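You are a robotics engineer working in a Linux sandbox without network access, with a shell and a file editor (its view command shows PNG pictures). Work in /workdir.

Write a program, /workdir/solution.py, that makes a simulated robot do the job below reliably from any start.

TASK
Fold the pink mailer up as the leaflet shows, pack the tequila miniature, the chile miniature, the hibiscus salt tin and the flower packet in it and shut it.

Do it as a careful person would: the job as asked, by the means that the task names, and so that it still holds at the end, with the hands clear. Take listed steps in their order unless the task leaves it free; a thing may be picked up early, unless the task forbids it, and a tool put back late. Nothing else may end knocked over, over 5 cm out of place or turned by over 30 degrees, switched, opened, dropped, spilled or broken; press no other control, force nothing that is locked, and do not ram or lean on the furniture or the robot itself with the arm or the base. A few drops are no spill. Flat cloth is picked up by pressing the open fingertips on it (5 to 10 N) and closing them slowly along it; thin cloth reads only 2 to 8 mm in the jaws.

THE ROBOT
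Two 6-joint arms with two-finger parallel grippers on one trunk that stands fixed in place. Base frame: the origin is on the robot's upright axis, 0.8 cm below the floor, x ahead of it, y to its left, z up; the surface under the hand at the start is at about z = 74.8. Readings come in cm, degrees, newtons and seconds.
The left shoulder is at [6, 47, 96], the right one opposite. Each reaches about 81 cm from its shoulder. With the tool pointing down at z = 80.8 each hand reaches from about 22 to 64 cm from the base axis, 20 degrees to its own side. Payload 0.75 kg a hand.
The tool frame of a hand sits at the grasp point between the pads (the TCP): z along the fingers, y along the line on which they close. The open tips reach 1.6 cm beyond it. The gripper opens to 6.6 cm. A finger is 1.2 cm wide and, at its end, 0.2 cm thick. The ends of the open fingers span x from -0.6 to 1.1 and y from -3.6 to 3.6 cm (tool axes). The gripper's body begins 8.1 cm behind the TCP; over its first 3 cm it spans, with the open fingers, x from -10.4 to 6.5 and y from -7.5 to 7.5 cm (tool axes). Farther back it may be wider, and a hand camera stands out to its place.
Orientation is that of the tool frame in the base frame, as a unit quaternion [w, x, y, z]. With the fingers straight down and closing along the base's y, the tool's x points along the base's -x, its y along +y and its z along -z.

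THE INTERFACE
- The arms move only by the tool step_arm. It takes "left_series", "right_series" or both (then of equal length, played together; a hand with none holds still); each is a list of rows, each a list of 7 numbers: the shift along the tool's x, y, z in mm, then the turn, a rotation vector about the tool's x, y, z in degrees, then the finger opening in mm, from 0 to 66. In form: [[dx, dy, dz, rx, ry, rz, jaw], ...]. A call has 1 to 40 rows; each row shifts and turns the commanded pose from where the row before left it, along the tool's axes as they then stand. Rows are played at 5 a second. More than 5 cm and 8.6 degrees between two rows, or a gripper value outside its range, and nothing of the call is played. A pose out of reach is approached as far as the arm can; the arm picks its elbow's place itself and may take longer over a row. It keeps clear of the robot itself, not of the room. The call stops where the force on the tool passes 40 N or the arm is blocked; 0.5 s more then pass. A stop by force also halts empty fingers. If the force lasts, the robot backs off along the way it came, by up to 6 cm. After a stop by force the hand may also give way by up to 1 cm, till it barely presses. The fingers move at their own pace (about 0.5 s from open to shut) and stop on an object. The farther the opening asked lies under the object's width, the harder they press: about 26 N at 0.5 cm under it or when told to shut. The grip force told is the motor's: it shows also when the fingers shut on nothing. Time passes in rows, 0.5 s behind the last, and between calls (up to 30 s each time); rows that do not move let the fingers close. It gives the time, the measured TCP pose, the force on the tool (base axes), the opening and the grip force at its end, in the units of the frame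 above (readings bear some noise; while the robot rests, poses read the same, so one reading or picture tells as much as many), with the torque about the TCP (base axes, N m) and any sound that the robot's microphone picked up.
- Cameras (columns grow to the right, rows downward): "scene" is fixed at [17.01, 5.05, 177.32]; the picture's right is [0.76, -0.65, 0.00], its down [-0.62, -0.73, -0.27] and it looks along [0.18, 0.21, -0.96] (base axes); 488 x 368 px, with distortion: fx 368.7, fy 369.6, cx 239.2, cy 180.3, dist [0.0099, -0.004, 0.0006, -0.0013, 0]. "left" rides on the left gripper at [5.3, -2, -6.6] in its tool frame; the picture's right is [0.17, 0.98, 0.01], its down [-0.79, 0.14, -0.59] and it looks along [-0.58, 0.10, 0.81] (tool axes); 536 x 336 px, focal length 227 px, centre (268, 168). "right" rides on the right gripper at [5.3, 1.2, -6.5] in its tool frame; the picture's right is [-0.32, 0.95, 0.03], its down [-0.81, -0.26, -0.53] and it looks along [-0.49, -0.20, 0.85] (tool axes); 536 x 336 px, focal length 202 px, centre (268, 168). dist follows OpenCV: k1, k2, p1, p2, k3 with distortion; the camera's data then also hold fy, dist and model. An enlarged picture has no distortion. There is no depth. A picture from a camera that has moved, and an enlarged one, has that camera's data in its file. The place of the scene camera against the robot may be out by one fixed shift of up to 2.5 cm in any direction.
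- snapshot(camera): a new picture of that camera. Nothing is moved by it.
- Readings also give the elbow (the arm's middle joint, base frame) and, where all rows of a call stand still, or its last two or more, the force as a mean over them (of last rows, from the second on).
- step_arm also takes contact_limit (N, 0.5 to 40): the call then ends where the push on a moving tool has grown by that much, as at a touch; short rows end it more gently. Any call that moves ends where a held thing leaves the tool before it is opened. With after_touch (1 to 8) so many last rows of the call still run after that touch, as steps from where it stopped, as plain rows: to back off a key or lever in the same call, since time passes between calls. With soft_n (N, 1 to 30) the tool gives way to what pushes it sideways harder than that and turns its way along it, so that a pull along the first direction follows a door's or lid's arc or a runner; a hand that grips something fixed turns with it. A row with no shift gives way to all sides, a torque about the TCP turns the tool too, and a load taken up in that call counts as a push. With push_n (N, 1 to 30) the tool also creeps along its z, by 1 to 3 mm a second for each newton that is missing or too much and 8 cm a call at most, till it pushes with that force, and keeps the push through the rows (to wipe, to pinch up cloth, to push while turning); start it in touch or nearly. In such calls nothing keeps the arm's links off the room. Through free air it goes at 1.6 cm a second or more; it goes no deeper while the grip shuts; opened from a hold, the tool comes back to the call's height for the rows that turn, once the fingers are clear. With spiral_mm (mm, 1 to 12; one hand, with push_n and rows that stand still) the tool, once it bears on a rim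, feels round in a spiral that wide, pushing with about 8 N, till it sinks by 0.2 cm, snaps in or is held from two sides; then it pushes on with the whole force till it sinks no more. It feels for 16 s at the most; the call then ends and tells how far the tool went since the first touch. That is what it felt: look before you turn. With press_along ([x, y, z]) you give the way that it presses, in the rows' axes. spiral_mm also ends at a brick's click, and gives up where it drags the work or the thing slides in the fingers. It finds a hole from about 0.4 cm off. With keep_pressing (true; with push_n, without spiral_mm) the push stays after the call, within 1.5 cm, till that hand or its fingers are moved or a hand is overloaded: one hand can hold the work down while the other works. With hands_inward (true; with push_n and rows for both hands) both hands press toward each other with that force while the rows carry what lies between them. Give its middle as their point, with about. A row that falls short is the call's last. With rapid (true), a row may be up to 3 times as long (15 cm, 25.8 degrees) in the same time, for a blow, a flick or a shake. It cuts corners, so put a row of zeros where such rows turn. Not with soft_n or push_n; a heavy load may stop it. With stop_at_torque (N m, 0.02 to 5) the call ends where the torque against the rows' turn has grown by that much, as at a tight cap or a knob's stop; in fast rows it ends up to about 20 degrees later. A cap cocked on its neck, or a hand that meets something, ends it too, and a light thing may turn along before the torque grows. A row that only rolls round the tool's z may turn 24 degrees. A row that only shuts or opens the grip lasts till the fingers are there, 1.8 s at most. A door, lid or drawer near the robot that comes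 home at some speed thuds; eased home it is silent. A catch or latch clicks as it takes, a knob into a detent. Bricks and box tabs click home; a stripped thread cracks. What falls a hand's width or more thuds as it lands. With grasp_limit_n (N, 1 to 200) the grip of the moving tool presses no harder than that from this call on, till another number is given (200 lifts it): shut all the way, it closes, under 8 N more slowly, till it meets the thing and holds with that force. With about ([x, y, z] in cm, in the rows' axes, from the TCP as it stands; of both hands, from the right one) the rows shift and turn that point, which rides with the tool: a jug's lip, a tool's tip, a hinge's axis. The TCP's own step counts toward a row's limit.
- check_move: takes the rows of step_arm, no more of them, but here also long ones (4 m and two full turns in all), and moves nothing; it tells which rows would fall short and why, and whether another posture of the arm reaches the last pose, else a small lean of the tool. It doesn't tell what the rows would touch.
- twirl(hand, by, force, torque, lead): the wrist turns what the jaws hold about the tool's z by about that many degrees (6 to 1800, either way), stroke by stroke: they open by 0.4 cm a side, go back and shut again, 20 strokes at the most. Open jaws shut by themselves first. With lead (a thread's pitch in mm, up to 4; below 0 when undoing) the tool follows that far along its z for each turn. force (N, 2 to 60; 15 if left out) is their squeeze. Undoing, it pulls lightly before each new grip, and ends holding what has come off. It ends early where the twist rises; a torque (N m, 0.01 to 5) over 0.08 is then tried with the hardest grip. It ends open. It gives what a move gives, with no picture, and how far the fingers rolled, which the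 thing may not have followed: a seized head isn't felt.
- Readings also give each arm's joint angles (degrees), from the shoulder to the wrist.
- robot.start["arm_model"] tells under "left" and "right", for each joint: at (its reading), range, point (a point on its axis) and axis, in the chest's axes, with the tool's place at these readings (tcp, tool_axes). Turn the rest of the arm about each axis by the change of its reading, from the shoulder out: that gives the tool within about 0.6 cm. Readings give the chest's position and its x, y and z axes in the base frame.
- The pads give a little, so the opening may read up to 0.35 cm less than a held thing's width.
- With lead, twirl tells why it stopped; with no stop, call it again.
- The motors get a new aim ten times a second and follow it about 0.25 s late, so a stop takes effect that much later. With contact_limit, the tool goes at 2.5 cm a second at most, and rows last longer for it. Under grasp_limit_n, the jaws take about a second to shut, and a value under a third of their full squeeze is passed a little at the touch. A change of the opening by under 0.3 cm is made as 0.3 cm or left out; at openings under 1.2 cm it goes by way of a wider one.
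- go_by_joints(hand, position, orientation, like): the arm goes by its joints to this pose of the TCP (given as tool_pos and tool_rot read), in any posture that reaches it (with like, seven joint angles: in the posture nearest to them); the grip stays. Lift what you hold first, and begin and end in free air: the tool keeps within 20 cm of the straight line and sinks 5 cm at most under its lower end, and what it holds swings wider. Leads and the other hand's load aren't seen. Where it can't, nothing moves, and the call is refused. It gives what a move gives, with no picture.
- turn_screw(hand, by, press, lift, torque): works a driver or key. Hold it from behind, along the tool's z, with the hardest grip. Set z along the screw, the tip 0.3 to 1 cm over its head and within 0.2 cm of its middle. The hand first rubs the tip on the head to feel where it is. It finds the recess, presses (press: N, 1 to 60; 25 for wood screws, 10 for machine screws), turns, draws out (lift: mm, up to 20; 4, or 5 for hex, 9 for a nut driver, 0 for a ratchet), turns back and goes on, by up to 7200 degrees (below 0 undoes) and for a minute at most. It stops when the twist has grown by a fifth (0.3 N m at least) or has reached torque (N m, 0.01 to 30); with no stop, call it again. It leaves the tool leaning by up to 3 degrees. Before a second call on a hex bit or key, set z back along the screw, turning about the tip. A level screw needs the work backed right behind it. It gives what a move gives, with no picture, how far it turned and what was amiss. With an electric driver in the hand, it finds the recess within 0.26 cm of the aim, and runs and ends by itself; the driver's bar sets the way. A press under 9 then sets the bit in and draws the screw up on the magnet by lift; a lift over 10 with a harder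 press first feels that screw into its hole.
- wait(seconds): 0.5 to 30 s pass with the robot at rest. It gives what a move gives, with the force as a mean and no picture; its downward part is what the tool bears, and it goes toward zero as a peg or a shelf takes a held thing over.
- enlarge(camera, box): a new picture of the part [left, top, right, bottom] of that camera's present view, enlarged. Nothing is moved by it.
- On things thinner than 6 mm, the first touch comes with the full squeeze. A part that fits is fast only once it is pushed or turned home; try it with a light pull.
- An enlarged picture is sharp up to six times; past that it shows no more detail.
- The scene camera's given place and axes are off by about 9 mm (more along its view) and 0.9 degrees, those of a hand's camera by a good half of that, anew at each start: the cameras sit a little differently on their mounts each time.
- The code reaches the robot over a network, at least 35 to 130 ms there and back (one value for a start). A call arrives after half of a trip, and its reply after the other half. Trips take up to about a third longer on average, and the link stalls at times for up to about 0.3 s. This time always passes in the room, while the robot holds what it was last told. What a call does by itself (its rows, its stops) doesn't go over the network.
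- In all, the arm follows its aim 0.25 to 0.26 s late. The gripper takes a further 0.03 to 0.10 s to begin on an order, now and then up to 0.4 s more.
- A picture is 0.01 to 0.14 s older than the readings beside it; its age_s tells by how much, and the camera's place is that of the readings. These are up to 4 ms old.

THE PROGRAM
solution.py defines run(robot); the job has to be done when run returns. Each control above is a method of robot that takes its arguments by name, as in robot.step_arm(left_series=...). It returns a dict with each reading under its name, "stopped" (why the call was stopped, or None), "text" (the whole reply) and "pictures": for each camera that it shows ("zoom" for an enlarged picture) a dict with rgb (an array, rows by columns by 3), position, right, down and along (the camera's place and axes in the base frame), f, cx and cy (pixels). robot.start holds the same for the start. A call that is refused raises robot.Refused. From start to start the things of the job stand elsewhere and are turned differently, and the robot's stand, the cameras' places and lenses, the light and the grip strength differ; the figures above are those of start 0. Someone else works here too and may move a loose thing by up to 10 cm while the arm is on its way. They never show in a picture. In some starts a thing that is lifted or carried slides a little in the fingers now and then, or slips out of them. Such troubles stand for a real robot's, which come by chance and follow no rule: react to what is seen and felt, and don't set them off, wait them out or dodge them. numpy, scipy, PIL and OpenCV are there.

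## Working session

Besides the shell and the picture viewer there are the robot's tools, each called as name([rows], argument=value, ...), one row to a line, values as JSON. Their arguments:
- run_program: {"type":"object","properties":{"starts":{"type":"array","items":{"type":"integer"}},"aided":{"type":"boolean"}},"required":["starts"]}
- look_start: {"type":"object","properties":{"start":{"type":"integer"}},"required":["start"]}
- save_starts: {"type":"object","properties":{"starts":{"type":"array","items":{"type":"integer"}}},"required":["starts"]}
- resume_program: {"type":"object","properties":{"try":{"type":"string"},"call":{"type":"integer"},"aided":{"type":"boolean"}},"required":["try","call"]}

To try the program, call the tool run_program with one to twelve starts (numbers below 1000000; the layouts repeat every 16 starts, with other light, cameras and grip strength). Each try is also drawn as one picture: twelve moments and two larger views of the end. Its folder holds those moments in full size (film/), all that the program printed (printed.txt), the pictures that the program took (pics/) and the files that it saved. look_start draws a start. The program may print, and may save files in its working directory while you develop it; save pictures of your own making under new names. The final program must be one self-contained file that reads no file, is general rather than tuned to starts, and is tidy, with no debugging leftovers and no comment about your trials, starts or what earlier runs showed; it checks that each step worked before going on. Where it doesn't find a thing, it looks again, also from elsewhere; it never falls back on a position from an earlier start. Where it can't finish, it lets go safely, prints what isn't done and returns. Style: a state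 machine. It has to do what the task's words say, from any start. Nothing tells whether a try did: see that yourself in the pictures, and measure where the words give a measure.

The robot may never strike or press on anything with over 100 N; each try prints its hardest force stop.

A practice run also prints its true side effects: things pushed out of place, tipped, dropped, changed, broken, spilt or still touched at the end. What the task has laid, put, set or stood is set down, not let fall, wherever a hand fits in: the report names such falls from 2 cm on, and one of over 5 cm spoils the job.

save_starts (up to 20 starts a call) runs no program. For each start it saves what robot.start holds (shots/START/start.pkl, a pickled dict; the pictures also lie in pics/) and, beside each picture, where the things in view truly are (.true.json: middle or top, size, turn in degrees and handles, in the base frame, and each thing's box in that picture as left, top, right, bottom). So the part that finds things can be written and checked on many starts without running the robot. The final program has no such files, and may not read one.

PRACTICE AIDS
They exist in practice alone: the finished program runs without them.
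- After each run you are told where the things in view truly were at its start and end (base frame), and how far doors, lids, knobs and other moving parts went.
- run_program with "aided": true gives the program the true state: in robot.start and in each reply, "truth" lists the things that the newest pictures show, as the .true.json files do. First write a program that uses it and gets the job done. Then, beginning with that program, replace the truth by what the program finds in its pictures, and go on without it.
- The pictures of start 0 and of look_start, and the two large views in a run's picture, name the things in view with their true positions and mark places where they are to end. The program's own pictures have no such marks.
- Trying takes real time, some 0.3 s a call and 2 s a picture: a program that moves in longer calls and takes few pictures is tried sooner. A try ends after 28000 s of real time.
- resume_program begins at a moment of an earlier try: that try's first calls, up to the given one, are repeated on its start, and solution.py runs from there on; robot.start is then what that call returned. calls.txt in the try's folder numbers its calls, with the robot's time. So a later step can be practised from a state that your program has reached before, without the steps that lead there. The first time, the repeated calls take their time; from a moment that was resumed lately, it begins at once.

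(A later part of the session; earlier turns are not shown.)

```bash
cd /workdir && cat src/44_porter*; sed -n 1,260p src/50_job.py
```

```text
# ---------------------------------------------------------------- carrying the items

PACKING_ROLL = -110    # of either wrist, over the box
PACKING_LEANS = [(12, 0), (7, 0), (12, 6), (12, -6)]
ALL_LEANS = [(lean, cant) for lean in (12, 0, -12, 22, -22, 32, -32) for cant in (0, 8, -8)]
STEPS = vec(1.5, 1.5, 1.8, 15)    # the grid (x, y, height, turn) on which a way for an item is sought
MOVES = np.array([(x, y, 0, turn) for x, y, turn in itertools.product((-1, 0, 1), repeat=3)] + [(0, 0, 1, 0), (0, 0, -1, 0)])


def lookout(G):
    """Where a hand stops to look before it goes down to G."""
    return shifted(G, 3 * Z) @ pose((1.5, 0, -5))


class Porter(Sight):
    """Picks the items up and sets them down."""

    def arm_for(self, item):
        return self.left if item.place[1, 3] > 5 else self.right

    def leeway(self, arm, q, jaw, item):
        """How much room the arm has, the item aside; what is low and well known counts as four times as far."""
        gaps = self.gaps(arm, q, jaw)
        gaps.pop(item.name, None)
        gaps['table'] = gaps['table'][2 * len(FINGER):]
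        gaps['mailer'][2 * len(FINGER):] /= 4
        return min(3, *(gap.min() * (1 if name in ('room', 'own arm', 'hand') else 4) for name, gap in gaps.items()))

    def reaches(self, arm, G, jaw, item):
        """The arm's leeway at G and on its way down to it, less if the wrist is wound the wrong way; -9 out of reach."""
        q, room = arm.solve(lookout(G)), 3
        if q is None:
            return -9
        for T in (lookout(G), shifted(G, 5 * Z), shifted(G, 2.5 * Z), G):
            q, miss = arm.chain.ik(T, q)
            if miss > 0.05 or q[4] < 15 or q[2] < 20 or abs(q[5]) > 160:
                return -9
            room = min(room, self.leeway(arm, q, jaw, item))
        return room * (1 - abs(q[5] - PACKING_ROLL) / 600)

    def best_grasp(self, arm, item, place, leans):
        return max(((self.reaches(arm, place @ G, 6.6, item) * (1 - 0.04 * i), G) for i, lean in enumerate(leans) for G in item.grasps(*lean)),
                   key=lambda option: option[0])

    def room_to_pack(self, item, place):
        """The leeway for taking the item from there once the box stands open at its spot."""
        now, self.box = self.box, Mailer(self.pack_spot, OPEN_BOX)
        room = self.best_grasp(self.arm_for(item), item, place, PACKING_LEANS[:1])[0]
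        self.box = now
        return room

    def space(self, item, place):
        """How far the item would be from everything else."""
        points = apply(place, item.outline + 0.3 * Z)
        return min(self.room.distances(points).min(), 3 * self.box.distances(points).min(),
                   *(other.distances(points).min() for other in self.items if other.loose and other is not item))

    def take_up(self, arm, item, G):
        """Grasp the item at G in its frame; gives the grasp as it came out."""
        self.travel(arm, lookout(item.place @ G), 6.6)
        self.confirm(arm, item, 2.5)
        self.move(arm, shifted(item.place @ G, 2.6 * Z))
        self.settle(arm)
        self.confirm(arm, item, 0.9)
        self.move(arm, shifted(item.place @ G, 2.3 * Z), item.place @ G, step=0.8)
        self.grip(arm, 0, grasp_limit_n=item.squeeze)
        note('  grasp', item.name, arm.opening)
        if abs(arm.opening - item.width + 0.1) > 0.55:
            raise Trouble('the %s is not between the fingers' % item.name)
        self.confirm(arm, item, 1.5, reach=2)
        return inv(item.place) @ arm.tip

    def ferry(self, arm, item, G, end, then):
        """Rows that carry the held item to just above end, as low as the way allows, and on through more poses."""
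        def room(q):
            return min(self.leeway(arm, q, item.width, item), self.space(item, arm.chain.fk(q) @ inv(G)), (q[4] - 12) / 3)

        def place(node):
            return end @ flat_pose(*(node * STEPS + [0, 0, 1, 0]))

        def offer(cost, node, q, way):
            left = norm([*node[:2], wrap(node[3], 360 / STEPS[3])])
            cost += tolls.get(node, 0)
            heapq.heappush(queue, (cost + 1.5 * left, next(order), cost, node in tolls, node, q, way, left))

        least = min(0.1, room(arm.goal) - 0.3)
        queue, order, tolls, passed = [], itertools.count(), {}, set()
        offer(0, tuple(np.round(np.r_[(inv(end) @ item.place)[:2, 3], 0, yaw_between(end, item.place)] / STEPS)), arm.goal, [])
        while queue and len(tolls) < 9000:
            _, _, cost, paid, node, q, way, left = heapq.heappop(queue)
            if node not in tolls:
                q, miss = arm.chain.ik(place(node) @ G, q)
                spare = room(q) - 20 * miss
                tolls[node] = 6 * max(0, 2 - spare) ** 2
                if spare < least and way:
                    passed.add(node)
            if not paid:
                offer(cost, node, q, way)
            elif node not in passed:
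                passed.add(node)
                if left == 0:
                    way = np.array([*way, node])
                    poses = [shifted(item.place, Z)] + [place(node) for node in (way[1:] + way[:-1]) / 2]
                    return arm.line([T @ G for T in then], step=1.2, after=arm.line([T @ G for T in poses], step=2.2, turn=8))
                for step in MOVES:
                    near = tuple(node + step)
                    if near not in passed and near[2] in (0, 1):
                        offer(cost + norm(step) + near[2], near, q, way + [node])
        raise Trouble('there is no clear way for the ' + item.name)

    def set_down(self, arm, item, G, rows, end, jaw):
        """Carry the item by the rows, which end above end, and lower it there."""
        item.place, item.loose, self.load = None, False, arm
        self.play({arm: rows})
        self.settle(arm)
        self.move(arm, shifted(end @ G, -0.1 * Z), step=0.3)
        note('  down', arm.opening, untwist(inv(end) @ arm.tip @ inv(G)))
        if self.dropped():
            raise Trouble('the %s has slipped out' % item.name)
        item.place, self.load = end, None
        self.grip(arm, jaw, grasp_limit_n=200)

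    def unload(self, arm):
        """Bring an item whose carrying was cut short down to the table, if it is still held."""
        self.load = None
        x, y, z = self.tip_of(arm)
        if arm.opening > 0.8 and not (self.box.holds(arm.aim) and z < 5 and self.box.angles['front wall'] > 45):
            clear = shifted(arm.aim, self.box.place[:3, 0] * arm.side * max(0, 17 - x) * (z > 5))
            self.move(arm, clear, shifted(clear, (0.3 - z) * Z), step=0.6)

    def free_spot(self, arm, item, G, busy):
        """The nearest pose for the item that is off the busy points and easy to take it from."""
        points = lattice(np.arange(22, 60, 1.5), np.arange(-26, 58, 1.5), self.table).reshape(-1, 3)
        points = points[(self.room.distances(points) > 3.5) & (self.room.inland(points) > 3) & (norm(points - arm.shoulder, axis=1) < 68)]
        points = [p for p in sorted(points, key=lambda p: norm(p - item.place[:3, 3])) if norm(busy - p, axis=1).min() > 3.6]
        for margin, ease in ((3, 1.8), (2.3, 0.9), (1.6, 0.6)):
            for p in points:
                for turn in (0, 30, -30, 60, -60, 90, -90):
                    place = pose(p, rot(Z * turn) @ item.place[:3, :3])
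                    if (min(item.distances(busy, place).min(), self.space(item, place)) > margin and self.reaches(arm, place @ G, 6.6, item) > 0.6
                            and self.room_to_pack(item, place) > ease):
                        return place
        raise Trouble('there is no free spot for the ' + item.name)

    def set_aside(self, item, busy):
        arm = self.arm_for(item)
        self.park(self.other(arm))
        room, G = self.best_grasp(arm, item, item.place, ALL_LEANS)
        note('aside', item.name, untwist(item.place)[[0, 1, 5]], room)
        if room < 0.3:
            return self.rake(arm, item)
        end = self.free_spot(arm, item, G, busy)
        note('  to', untwist(end)[[0, 1, 5]])
        G = self.take_up(arm, item, G)
        self.set_down(arm, item, G, self.ferry(arm, item, G, end, [shifted(end, 0.8 * Z)]), end, 6.6)
        item.loose = True
        self.move(arm, shifted(arm.aim, 5 * Z))
        self.confirm(arm, item, 2)

    def rake(self, arm, item):
        """Draw an item that cannot be grasped into the open, with the fingertips pressed on its top."""
        presses = [pose(item.HEIGHT * Z - 0.7 * X, pointing(azimuth, elevation, roll))
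                   for elevation in (80, 68, 56) for azimuth in range(0, 360, 45) for roll in (0, 180)]
        G = max(presses, key=lambda G: self.reaches(arm, item.place @ G, 2, item))
        ends = [shifted(item.place, 5 * vec(cos(a), sin(a), 0)) for a in range(0, 360, 30)]
        end = max(ends, key=lambda T: min(self.space(item, T), self.room.inland(T[:3, 3]), self.reaches(arm, T @ G, 2, item))
                  + self.best_grasp(arm, item, T, ALL_LEANS[:3])[0])
        note('  rake', self.reaches(arm, item.place @ G, 2, item), end[:2, 3])
        if self.reaches(arm, item.place @ G, 2, item) < 0:
            raise Trouble('the %s is out of reach' % item.name)
        self.travel(arm, lookout(item.place @ G), 6.6)
        self.confirm(arm, item, 2.5)
        self.move(arm, shifted(item.place @ G, Z), jaw=2)
        self.settle(arm)
        self.move(arm, item.place @ G, step=0.3, push=-3 * Z)
        self.move(arm, end @ G, step=0.5, push=-4 * Z)
        item.place = end
        self.let_go(arm)
        self.move(arm, lookout(end @ G), jaw=6.6)
        self.confirm(arm, item, 2.5)


# ---------------------------------------------------------------- the job

class Job(Porter):
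    """The state machine: each state does one step, checks it and names the next."""

    def choose_spots(self):
        """Where the mailer lies while its front and back walls are raised, while its sides are folded, and while it is packed."""
        end = self.room.right + 34 * sin(self.room.turn)
        self.wall_spot, self.side_spot, self.pack_spot = (
            flat_pose(x, y, self.table + CARD, yaw) for x, y, yaw in ((35, 8, -12), (35, np.clip(end + 35.5, 8.5, 12.5), -90), (36.5, 6, -90)))

    def blank_way(self):
        """Poses of the flat blank on its way to its spot, between the trunk and the leaflet."""
        middle, end, way = pose(5.5 * Y), self.wall_spot, []
        for T in glide(self.box.place @ middle, end @ middle, yaw_between(self.box.place, end), 25)[1:]:
            T = T @ inv(middle)
            T = shifted(T, max(0, 10 - apply(T, RIM)[:, 0].min()) * X)
            way.append(max((shifted(T, -back * X) for back in np.arange(0, 6, 0.25)), key=lambda S: min(1, self.room.distances(apply(S, RIM)).min())))
        return way

    def busy_points(self):
        """Points of the table that the mailer or the hands will pass over."""
        A, B = self.wall_spot, self.side_spot
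        flaps = RIM[abs(RIM[:, 1]) < 7]
        points = [apply(T, RIM[::2]) for T in self.blank_way()] + [apply(T, flaps) for T in glide(A, B, yaw_between(A, B))]
        points.append(apply(A, lattice((-3, 0, 3), (-15, -13, 31, 33), 0).reshape(-1, 3)))
        points.append(apply(B, lattice(np.r_[-33:-22:2, 23:34:2], (-5, -2.5, 0, 2), 0).reshape(-1, 3)))
        return np.vstack(points) - CARD * Z

    def haul(self, arm, way, lift=0, press=0):
        G = inv(self.box.place) @ arm.aim
        self.move(arm, *[shifted(T, lift * Z) @ G for T in way], step=1.2, turn=4, push=-press * Z)
        self.box = self.box.moved(way[-1])
        self.look(slack=2)

    def raise_edge(self, arm, panel, edge, height, bend, *scoop):
        """Scoop a panel until its edge stays so high that a fingertip fits under it."""
        crease, length, azimuth, roll, angle, force = scoop
        for elevation, jaw, more in ((82, 3, 0), (85, 3, 0), (80, 0, 0), (88, 3, 1), (82, 3, 2), (None, 0, 0)):
            if self.box.point(panel, *edge)[2] > height:
                return
            if elevation:
                self.scoop(arm, crease, length, (azimuth, elevation, roll), jaw, angle, force + more)
                self.look(bend)
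        raise Trouble('the %s does not come up' % panel)

    def expect(self, low, high, *names):
        for name in names:
            if not low <= self.box.angles[name] <= high:
                raise Trouble('the %s stands at %.0f degrees' % (name, self.box.angles[name]))

    # -------- getting ready

    def calibrate(self):
        """Find the blank and use it to calibrate both arms and all three cameras."""
        self.items, self.room, self.tone, self.locked, self.rng = things(), Room(), {}, [], np.random.default_rng(0)
        self.play({arm: arm.swing(REST[arm.hand]) for arm in self.arms})
        scene = self.picture('scene')
        camera = camera_pose(scene)
        rough = camera @ fit_blank(scene, inv(camera) @ search_blank(scene, camera, 74.6))[0]
        blank, fits = flat_pose(*rough[:2, 3], 74.6, heading(rough[:3, 0])), []
        for arm in self.arms:
            self.box, self.table = Mailer(blank), blank[2, 3] - CARD
            fits += self.study_blank(arm)
            blank, misses = calibrate_arms(self.arms, fits, blank)
        note('cal', untwist(blank), misses.round(1))
        if np.median(misses) > 5:
            raise Trouble('the cameras disagree about the mailer')
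        self.box, self.table, self.scene_fix = Mailer(blank), blank[2, 3] - CARD, blank @ inv(rough)
        scene = self.scene_picture(apply(blank, RIM))
        self.scene_fix = calibrate_camera(scene, self.scene_fix @ camera_pose(scene), blank)
        self.tone['scene'] = table_tone([(scene, inv(self.scene_fix @ camera_pose(scene)) @ blank)])
        return 'explore'

    def explore(self):
        views = self.look_round()
        self.room = map_room(views, self.box)
        note('room', self.room.turn, self.room.near, self.room.right, self.room.left, self.room.low[2, 0], self.room.high[2, 0])
        self.choose_spots()
        self.locate(views)
        self.look()
        return 'clear'

    def clear(self):
        """Set aside the items that lie where the mailer will be folded, or that would be hard to take later."""
        self.locate()
        busy = self.busy_points()
        for item in sorted(self.items, key=lambda item: -item.place[0, 3]):
            if item.distances(busy).min() < 1.1 or self.room_to_pack(item, item.place) < 0.5:
                self.set_aside(item, busy)
                return 'clear'
        return 'place'

    def leave_slot(self):
        """Rock the left fingertips out of the slot while the right hand holds the blank down beside it."""
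        left, right = self.arms
        self.relax(left)
        T = left.aim
        if left.opening < 0.7 and not right.duty:
            holds = [(x, y, 0, azimuth - heading(self.box.place[:3, 0]), elevation, 0, 3)
                     for x in range(-5, 6) for y in (-3, -1, 1) for azimuth in (55, 75, 95) for elevation in (55, 42)]
            x, y, _, *attitude, jaw = max(holds, key=lambda key: 9 * min(4, self.ease(right, self.place_of(right, key)))
                                          - norm((self.place_of(right, key) - T)[:2, 3]))
            note('  hold', x, y, attitude, self.ease(right, self.place_of(right, (x, y, 0, *attitude, jaw))))
            self.hold(right, x, y, attitude, 22, jaw)
        away = np.sign((right.aim @ pose(-11 * Z) - T)[:3, 3] @ T[:3, 0])
        for _ in range(3):
            self.grip(left, 0)
            self.move(left, *[shifted(T, up * Z) @ pose(R=rot(Y * away * lean)) for up, lean in ((0.3, 22), (0.6, 0), (1, 22), (1.6, 10))], turn=4)
            self.grip(left, 1.3)
            note('  out', left.opening, self.tip_of(left))
            if left.opening > 0.9:
                break
        else:
            raise Trouble('the fingertips stick in the slot')
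        self.park(left)
        if right.duty:
            self.let_go(right)

    def place(self):
        """Slide the blank to its spot by the fingertips, spread in one of its slots."""
        left, right = self.arms
        end, way = self.wall_spot, self.blank_way()
        if right.duty:
            self.let_go(right)
        if close(self.box.place, end, 1.2, 4):
            return 'lift_lid'

        def reach(key):
            G = inv(self.box.place) @ self.place_of(left, key)
            q, count, ease = left.solve(shifted(self.box.place @ G, 2 * Z)), 0, 1
            for T in [] if q is None else way:
                q, miss = left.chain.ik(T @ G, q)
                gaps = self.gaps(left, q, 0)
                room = min(gaps['room'].min() / 5, gaps['own arm'].min() / 5, (q[2] - 25) / 40, (160 - abs(q[5])) / 30)
                if miss > 0.05 or room < 0.1:
                    break
                count, ease = count + 1, min(ease, room)
            return count, ease

        self.park(right)
        x, y, _, *attitude, _ = key = max(((x, y, 0, 0, 90, roll, 0) for x in (9.2, -9.2) for y in (3.1, -3.1) for roll in (90, -90)), key=reach)
        note('slot', key, reach(key))
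        way = way[:max(1, reach(key)[0])]
        self.go(left, (x, y, 2, *attitude, 0))
        start = self.box.place
        for aside in (0, -0.1, 0.1, -0.05, 0.05, -0.2, 0.2, -0.3, 0.3):
            self.look()
            if not close(self.box.place, start, 2.5, 8):
                self.park(left)
                return 'clear'
            at = (x + aside * np.sign(x), y)
            self.trace(left, (*at, 0.9, *attitude, 0), (*at, 0.4, *attitude, 0), step=0.4)
            self.settle(left)
            self.trace(left, *[(*at, z, *attitude, 0, 0, 0, -force) for z, force in ((0.2, 0), (-0.15, 2), (-0.15, 5))], step=0.3)
            self.grip(left, 1.3)
            note('  tap', left.opening, self.tip_of(left))
            if left.opening < 0.7:
                break
            self.let_go(left, 1)
        else:
            raise Trouble('the fingertips miss the slot')
        for leg in np.array_split(way, math.ceil(len(way) / 8)) + [way[-1:]]:
            if left.opening < 0.7 and not close(self.box.place, way[-1], 0.5, 1.5):
                self.haul(left, leg, press=2)
                note('  hauled', left.opening, self.tip_of(left))
        self.leave_slot()
        self.look()
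        return 'place'

    # -------- front and back walls

    def raise_tuck_flap(self):
        self.raise_edge(self.left, 'tuck flap', (0, 29.2), 1.2, {'lid': 7}, (-1, 11.98), 17.22, 270, 90, 35, 11)

    def lift_lid(self):
        if not self.right.duty:
            self.hold(self.right, 2, -1, (85, 55, 0))
        self.look()
        self.raise_tuck_flap()
        self.let_go(self.right)
        return 'front_wall'

    @staticmethod
    def front_key(angle, force=0, press=0):
        return (*behind((0, -5.9), 90, 6.18, 4.8, angle, 69, 0.6), 90, np.interp(angle, (70, 135), (50, 32)), 0, 6,
                0, force * sin(angle), force * cos(angle) - press)

    def front_wall(self):
        """Bend the front wall well past upright and keep it there, which also holds the blank."""
        left, right = self.arms
        self.go(right, (3, -14, 4, 90, 80, 90, 3))
        if not left.duty:
            self.hold(left, -2, -0.5, (285, 48, 0), 22, brace=5)
        self.look()
        self.raise_edge(right, 'front wall', (3, -12.08), 1.5, {'front wall': 20}, (3, -5.9), 6.18, 90, 90, 55, 15)
        rest = self.box.angles['front wall']
        keys = np.array([self.front_key(a, min(4, (a - rest) / 6)) for a in span(max(rest, 19), 135, 10)])
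        self.go(right, offset(keys[0], 0, -1.2, 1))
        self.trace(right, offset(keys[0], 0, -1.2, 0), *keys, self.front_key(136, 5, 9))
        self.look({'front wall': 135})
        self.expect(115, 180, 'front wall')
        self.let_go(left)
        self.trace(left, (-1, 4, 6, 285, 48, 0, 6))
        self.trace(right, self.front_key(136, 5, 9), self.front_key(148, 6, 9), step=0.3)
        right.stay()
        self.look({'front wall': 143, 'left front ear': -5, 'right front ear': -5})
        return 'back_wall'

    def back_wall(self):
        """Swing the lid over by its end, then bend the back wall well past upright."""
        left, right = self.arms

        def far(angle, radius=None):
            radius = radius or np.interp(angle, (0, 8, 20), (22.2, 21.8, 21))
            return 0, 5.9 + radius * cos(angle), 0.1 + radius * sin(angle), 265, np.interp(angle, (0, 12, 90, 180), (50, 25, 25, 55)), 90, 0

        def near(angle, force=0):
            return (0, 5.9 + 8.6 * cos(angle), 8.6 * sin(angle), 265, np.interp(angle, (50, 90, 160), (20, 25, 55)), 90, 0,
                    0, -force * sin(angle), force * cos(angle))

        if self.box.angles['back wall'] < 28:
            self.raise_tuck_flap()
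            self.go(left, (0, 30.8, 3, 265, 55, 90, 0))
            self.look()
            self.trace(left, far(0, 24.2), far(0))
            self.trace(left, *[far(a) for a in span(0, 115, 4)], *[far(a) for a in span(115, 40, 8)], step=2)
            self.look({'back wall': 39, 'lid': 13})
            self.expect(28, 180, 'back wall')
        rest = self.box.angles['back wall'] - 7
        self.go(left, near(rest))
        self.trace(left, *[near(a, min(2.5, (a - rest) / 20)) for a in span(rest, 120)])
        self.trace(left, *[near(a, 3) for a in span(120, 138)], near(139, 5), step=0.6)
        self.wait(20)
        self.trace(left, *[near(a) for a in span(139, 70)])
        self.look({'back wall': 82, 'lid': -3})
        self.expect(68, 110, 'back wall')
        self.trace(right, *[self.front_key(a) for a in span(148, 65, 12)])
        right.duty = None
        self.look({'front wall': 86, 'left front ear': 0, 'right front ear': 0})
        self.park()
        return 'turn'

    def turn(self):
        """Take the mailer by its front wall to where both hands reach its sides."""
        left = self.left
        end = self.side_spot
        self.look()
        if close(self.box.place, end, 1.5, 5):
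            self.worker = self.right
            return 'front_ear'
        _, y, z = self.box.point('front wall', 0, -9, -CARD / 2)
        self.pinch(left, self.place_of(left, (3, y, z, 90, self.box.angles['front wall'], -90, 0)), 3)
        self.look()
        for leg in np.array_split(glide(self.box.place, end, yaw_between(self.box.place, end)), 2):
            self.haul(left, leg, lift=0.1)
        self.unpinch(left)
        return 'turn'
```

```bash
cd /workdir && sed -n 260,620p src/50_job.py
```

```text
        return 'turn'

    # -------- ears and side walls: first the right ones, then the left ones, while the other hand holds the mailer

    def names(self, *parts):
        return [self.worker.hand + ' ' + part for part in parts]

    def fold_ear(self, part, way, azimuths, elevation):
        """Bend an ear well past square, so that it stays inside."""
        name, = self.names(part)
        wall = self.box.point(PANELS[name].parent, 0, 9 * way, -CARD / 2)[1]

        def key(angle, force=0):
            off = np.interp(angle, (0, 60), (0.7, 0.3))
            return (9.5 + 4 * cos(angle) + off * sin(angle), wall - way * (4 * sin(angle) - off * cos(angle)), 3,
                    np.interp(angle, (0, 70, 135), azimuths), elevation, 0, 0, -force * sin(angle), -way * force * cos(angle), 0)

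        self.go(self.worker, offset(key(-18), 3, 0, 1))
        self.trace(self.worker, *[key(a, np.clip(a / 60, 0, 2)) for a in span(-18, 138, 12)])
        self.wait(15)
        self.trace(self.worker, key(138), key(110), offset(key(80), 3.5, 0, 0))
        self.look({name: 88})
        self.expect(60, 120, name)

    def steady(self):
        """Have the idle hand hold the mailer: the left one by the back wall, the right one by the finished side."""
        left, right = self.arms
        if self.worker is right and not left.duty:
            self.pinch(left, self.place_of(left, (7.5, 7, 4.2, 180, 32, 0, 0)), 6)
            self.trace(left, (7.5, 6.1, 4.2, 180, 32, 0, 0, 0, 0, -8))
            left.stay()
            self.look(held={'back wall': 90})
        if self.worker is left and not right.duty:
            self.anchor(right, self.side_key(9.5, 3))
            if left.duty:
                self.unpinch(left)
                self.trace(left, (19, 5.9, 10, 180, 32, 0, 3))
            self.look()

    def front_ear(self):
        left = self.left
        if self.worker is left:
            self.steady()
        elif not left.duty:
            self.anchor(left, (4, -5.9, 2.5, 180, 70, 180, 0))
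            self.look(held={'front wall': 90})
        self.fold_ear('front ear', -1, (185, 172, 168), 50)
        if left.duty:
            self.unpinch(left)
            self.look(held={'front wall': 88})
        return 'back_ear'

    def back_ear(self):
        self.steady()
        self.fold_ear('back ear', 1, (178, 170, 158), 35)
        return 'raise_side'

    @staticmethod
    def side_key(x, z, elevation=90, roll=-90, jaw=0, force=0):
        return x, -1.5, z, 180, elevation, roll, jaw, 0, 0, -force

    def roll_key(self, angle):
        """One fingertip on the inner wall, which points so far below level, and the other beside the outer wall."""
        radius, elevation = np.interp(angle, (15, 60, 72, 90), (5, 5.3, 5.2, 4.6)), np.interp(angle, (0, 35), (76, 90))
        x = 9.2 - radius * cos(angle) - 0.3 * sin(angle)
        return self.side_key(x, 6 - radius * sin(angle) + 0.2 * cos(angle), elevation, jaw=np.interp(angle, (0, 30), (10.8, 10)) - x)

    def raise_side(self):
        """Raise the outer wall against the ears and lay the inner wall over them."""
        arm, key = self.worker, self.side_key
        outer, top, inner = self.names('outer wall', 'wall top', 'inner wall')

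        def under(angle):
            radius = np.interp(angle, (0, 24), (11.2, 10.3))
            return key(9.87 + radius * cos(angle), 0.1 + radius * sin(angle), np.interp(angle, (0, 20), (55, 45)), 0)

        self.steady()
        if self.box.angles[outer] < 20:
            self.raise_edge(arm, inner, (arm.side * 22.7, 0), 1.45, {top: 8, inner: 8}, (16.1, 0), 6.6, 180, -90 * arm.side, 58, 10)
            self.go(arm, key(24.4, 2, 78, 0), -1)
            self.trace(arm, key(24.2, 0.2, 78, 0), finger=-1, step=0.5)
            self.settle(arm)
            self.trace(arm, key(24.2, 0.2, 78, 0), key(22.7, 0.15, 61, 0), *[under(a) for a in span(0, 52)], finger=-1)
            self.look({outer: 33, top: 25, inner: 25})
            self.expect(20, 90, outer)
            self.trace(arm, under(52), key(14, 7.8, 60, -35), finger=-1)
        else:
            self.go(arm, key(18, 7.8, 60, -35), -1)
        self.trace(arm, key(14, 7.8, 60, -35), key(10, 7.4, 76, -75, 6.6), key(6, 6.9, 76, jaw=6.6), self.roll_key(0), finger=-1)
        self.look({outer: 90}, {top: 72, inner: 18, **dict.fromkeys(self.names('front ear', 'back ear'), 90)})
        self.expect(75, 100, outer)
        return 'roll_side'

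    def roll_side(self):
        """Squeeze the inner wall against the outer one and draw it down until both tabs click into their slots."""
        arm, key = self.worker, self.side_key
        top, inner = self.names('wall top', 'inner wall')
        self.trace(arm, *[self.roll_key(a) for a in span(0, 72)], finger=-1)
        self.heard = ''
        for squeeze in (7, 5, 9, 4, 7):
            self.trace(arm, *[self.roll_key(a) for a in span(72, 90)], finger=-1)
            self.grip(arm, 0)
            note('  wall', arm.opening, self.tip_of(arm))
            shut = arm.opening < 1.3 and self.tip_of(arm)[2] < 3.5
            if shut:
                self.grip(arm, 0, grasp_limit_n=squeeze)
                self.trace(arm, key(9.6, 1.3, force=6), key(9.6, 0.8, force=7 + squeeze), step=0.1)
                note('  drag', arm.opening, self.tip_of(arm))
            self.relax(arm)
            self.grip(arm, 2.6, grasp_limit_n=200)
            if self.heard.count('click') > 1:
                break
        if not shut:
            raise Trouble('the %s does not go down' % inner)
        self.trace(arm, key(9.5, 2, jaw=3), key(9.5, 8, jaw=3))
        self.look(held={top: 80, inner: 99, 'front wall': 89, 'back wall': 90})
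        self.trace(arm, key(9.3, 8), key(9.3, 6.6))
        self.settle(arm)
        self.trace(arm, key(9.3, 6.3, force=3), key(9.3, 6.1, force=8), key(9.3, 6.1, force=8), key(9.3, 6.1, force=15))
        self.let_go(arm, 3)
        self.look({inner: 97}, {top: 83})
        note('  clicks', self.heard.count('click'), self.box.point(inner, arm.side * 22.7, 0)[0] * arm.side)
        if self.box.point(inner, arm.side * 22.7, 0)[0] * arm.side < (7.5 if self.heard.count('click') > 1 else 8.5):
            raise Trouble('the tabs of the %s are not home' % inner)
        self.locked += [name for name in OPEN_BOX if not name.startswith(self.other(arm).hand)]
        self.box = self.box.bent({name: OPEN_BOX[name] for name in self.locked})
        self.worker = self.left
        return 'front_ear' if arm is self.right else 'shift_box'

    def shift_box(self):
        self.steady()
        self.park(self.left)
        self.right.duty = None
        self.haul(self.right, [self.pack_spot], lift=0.1)
        self.unpinch(self.right)
        self.park()
        self.look()
        return 'pack'

    # -------- packing

    def pack(self):
        """Each hand stacks the items of its side in its half of the box."""
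        self.locate()
        item = next((item for item in self.items if item.stack is None), None)
        if item is None:
            self.park()
            self.look()
            return 'wings'
        arm = self.arm_for(item)
        self.park(self.other(arm))
        room, G = self.best_grasp(arm, item, item.place, PACKING_LEANS)
        note('pack', item.name, untwist(item.place)[[0, 1, 5]], room)
        if room < 0.3:
            self.set_aside(item, apply(self.box.place, lattice(np.arange(-16, 17, 2), np.arange(-16, 17, 2), -CARD).reshape(-1, 3)))
            return 'pack'
        level = sum(other.HEIGHT for other in self.items if other.stack == arm.side)
        yaw = 90 - heading(G[:3, 0])
        G = self.take_up(arm, item, G)

        def at(x, y, z):
            return self.box.place @ flat_pose(arm.side * x, y, z, yaw)

        rows = self.ferry(arm, item, G, at(17.5, -3, -CARD), [at(16, -3, 5), at(13, -3, 7.2), at(4, -2, 7.2), at(3.1, -0.8, 6.6), at(3.1, 0.1, level + 0.8)])
        self.set_down(arm, item, G, rows, at(3.1, 0.1, level), arm.opening + 0.7)
        item.stack = arm.side
        self.move(arm, shifted(arm.aim, self.box.place[:3, :3] @ (0, -2, 9 - level)))
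        self.look()
        return 'pack'

    # -------- the lid

    def wings(self):
        """Twist both wings square and lower the lid until they are inside the walls."""
        def grip(arm, lid, wing):
            name = arm.hand + ' lid wing'
            return self.on_panel(arm, name, {'lid': lid, name: wing}, (12.3, 19.2, -0.15), (-sin(12), -cos(12), 0), (cos(12), -sin(12), 0))

        lid, names = self.box.angles['lid'], [hand + ' lid wing' for hand in HANDS]
        rest = {arm: self.box.angles[name] for arm, name in zip(self.arms, names)}
        if lid > 35 and min(rest.values()) > 80:
            return 'tuck'
        for arm in self.arms:
            self.travel(arm, grip(arm, lid, rest[arm]) @ pose(-5 * Z), 4)
        self.play({arm: arm.line([grip(arm, lid, rest[arm])]) for arm in self.arms})
        self.play({arm: [(arm.goal, 0, FREE)] * 2 for arm in self.arms})
        note('  wings', [arm.opening for arm in self.arms])
        if min(arm.opening for arm in self.arms) < 0.08:
            raise Trouble('a hand has missed its wing')
        self.look()
        marks = {arm: [*np.linspace((lid, rest[arm]), (10, 94), 17), *np.linspace((14, 94), (46, 94), 9), (48, 90)] for arm in self.arms}
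        self.play({arm: arm.line([grip(arm, *mark) for mark in marks[arm]], 0, 3, 8, push=-1.5 * Z) for arm in self.arms})
        self.look({'lid': 48}, dict.fromkeys(names, 90))
        self.expect(35, 90, 'lid')
        return 'tuck'

    def leave_wing(self, arm):
        if arm.jaw == 0 and arm.opening > 0.08:
            self.unpinch(arm, 1.3, 3.5)
            self.move(arm, shifted(arm.aim, self.box.place[:3, :3] @ (8 * arm.side, 0, 3)))

    def hold_hinge(self):
        """The right hand holds the box down by the lid's hinge."""
        def key(z, force=0):
            return 3.5, 5, z, 180, 50, 0, 0, -0.1 * force, -0.2 * force, -force

        if not self.right.duty:
            self.go(self.right, key(9))
            self.trace(self.right, key(7.2))
            self.settle(self.right)
            self.trace(self.right, key(6.6, 3), key(6.5, 7), key(6.5, 13))
            self.right.stay()
            self.look()

    def tuck(self):
        """Crease the tuck flap."""
        left, right = self.arms

        def grip(lid, flap):
            return self.on_panel(left, 'tuck flap', {'lid': lid, 'tuck flap': flap}, (6.6, 26.6, -0.15), -X, Y)

        self.leave_wing(left)
        self.look()
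        lid = self.box.angles['lid']
        self.pinch(left, grip(lid, self.box.angles['tuck flap']), 4)
        self.leave_wing(right)
        self.move(left, *[grip(a, 0) for a in span(lid, 66)], step=1.5)
        self.look(held={'lid': 63, 'tuck flap': 4})
        self.hold_hinge()
        self.move(left, *[grip(np.interp(a, (0, 40, 100), (66, 56, 52)), a) for a in span(0, 100)], step=1.5)
        self.wait(10)
        self.grip(left, 1)
        self.move(left, grip(52, 92), grip(52, 75), grip(52, 75) @ pose(-5 * Z))
        self.look({'lid': 54, 'tuck flap': 55})
        self.expect(35, 120, 'tuck flap')
        return 'lead_in'

    def lead_in(self):
        """Lead the tuck flap in behind the front wall."""
        def key(lid, angle, out, force, jaw, press):
            point = self.box.bent({'lid': lid, 'tuck flap': angle}).point('tuck flap', 0, 27, -0.5 - out)
            return (*point, 100, 55, -90, jaw, 0, -force * cos(lid + angle), -force * sin(lid + angle) - press)

        self.hold_hinge()
        rest = self.box.angles['lid'], self.box.angles['tuck flap']
        marks = [(*rest, 0, 1, 6.4, 0), (55, 113, 0, 5, 6.4, 0), (55, 113, 0, 4, 3.7, 0), (62, 113, 0, 3, 3.7, 4), (69, 108, 0, 2, 3.7, 4)]
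        self.go(self.left, key(*rest, 2, 0, 6.4, 0), 1)
        for a, b in zip(marks, marks[1:]):
            self.trace(self.left, *[key(*mark) for mark in np.linspace(a, b, 6)], finger=1, step=0.5)
        self.trace(self.left, key(69, 102, 0, 0, 6, 0), key(64, 102, 3, 0, 6, 0), finger=1)
        self.look({'lid': 71, 'tuck flap': 101})
        if not self.tucked_in():
            raise Trouble('the tuck flap is not behind the front wall')
        return 'shut'

    def tucked_in(self):
        _, y, z = self.box.point('tuck flap', 0, 29.2)
        return y > -6.5 and z < 6

    def shut(self):
        """Press the lid home, and look at it from the side."""
        left, right = self.arms

        def key(lid, out=0, force=0):
            return (*self.box.bent({'lid': lid}).point('lid', 0, 22.3, -0.5 - out), 100, 70, -90, 0, 0, 0, -force)

        if not self.tucked_in():
            return 'wings'
        self.hold_hinge()
        lid = min(85, self.box.angles['lid'] - 3)
        self.go(left, key(lid, 2))
        self.trace(left, *[key(a, 0, 3) for a in span(lid, 90, 3)], key(90, 0, 6), key(90, 0, 12))
        self.wait(10)
        note('  pressed', self.tip_of(left))
        self.let_go(right)
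        self.let_go(left)
        self.box = self.box.bent({'lid': 90, 'tuck flap': 90})
        self.park(right)
        self.go(left, (16, -3, 10, 180, 32, 15, 6.6))
        self.look({'lid': 90})
        self.park(left)
        self.expect(85, 105, 'lid')
        return 'done'

    # -------- running and recovering

    RETRY_FROM = {'roll_side': 'raise_side', 'tuck': 'wings', 'lead_in': 'shut'}
    BENDS = {'lift_lid': 'lid$', 'front_wall': 'front wall', 'back_wall': 'front wall|back wall|lid$', 'turn': 'front wall',
             'front_ear': 'front', 'back_ear': 'back', 'raise_side': 'outer|top|inner', 'roll_side': 'outer|top|inner',
             'wings': 'lid', 'tuck': 'lid$|tuck', 'lead_in': 'lid$|tuck', 'shut': 'lid$'}

    def withdraw(self, arm):
        """Let go of whatever the hand has and take it out of the way."""
        self.relax(arm)
        if arm is self.load:
            self.unload(arm)
        if arm is self.left and arm.jaw > arm.opening + 0.4 and arm.opening < 0.7:
            return self.leave_slot()
        self.grip(arm, 0 if arm.opening < 0.08 else min(6.6, arm.opening + 1.2), grasp_limit_n=200)
        for back in (5, 2.5):
            q, miss = arm.chain.ik(arm.aim @ pose(-back * Z), arm.goal)
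            if miss < 0.3:
                self.play({arm: arm.swing(q)})
                break

    def recover(self, state, for_good):
        """Get the hands clear, but for one that steadies the mailer, and look at it afresh."""
        for arm in sorted(self.arms, key=lambda arm: not arm.duty):
            if arm.duty and not for_good:
                self.play({arm: [arm.duty] * 2})
            elif not arm.parked:
                self.withdraw(arm)
        if 'scene' in self.tone:
            creases = [name for name in PANELS if re.search(self.BENDS.get(state, '^$'), name)]
            with contextlib.suppress(Trouble):
                self.look({name: self.box.angles[name] for name in creases}, slack=2)
            self.park(*[arm for arm in self.arms if not arm.duty])
            self.look({name: self.box.angles[name] for name in creases}, slack=2)

    def work(self, state='calibrate'):
        troubles = []
        for _ in range(90):
            try:
                state = getattr(self, state)()
                keep(self, state)
            except (Trouble, self.robot.Refused) as trouble:
                print('%s: %s' % (state, trouble))
                note('TROUBLE', state, trouble)
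                troubles.append(state)
                if troubles.count(state) > (9 if state in ('clear', 'pack') else 3):
                    break
                self.try_to_recover(state, False)
                state = self.RETRY_FROM.get(state, state)
            if state == 'done':
                return
        self.try_to_recover(state, True)
        print('Not done: the step "%s" and those after it.' % state)

    def try_to_recover(self, state, for_good):
        for _ in range(3):
            try:
                return self.recover(state, for_good)
            except (Trouble, self.robot.Refused) as trouble:
                print('recovering: %s' % trouble)
                note('TROUBLE recovering', trouble)


def run(robot):
    Job(robot).work()
```

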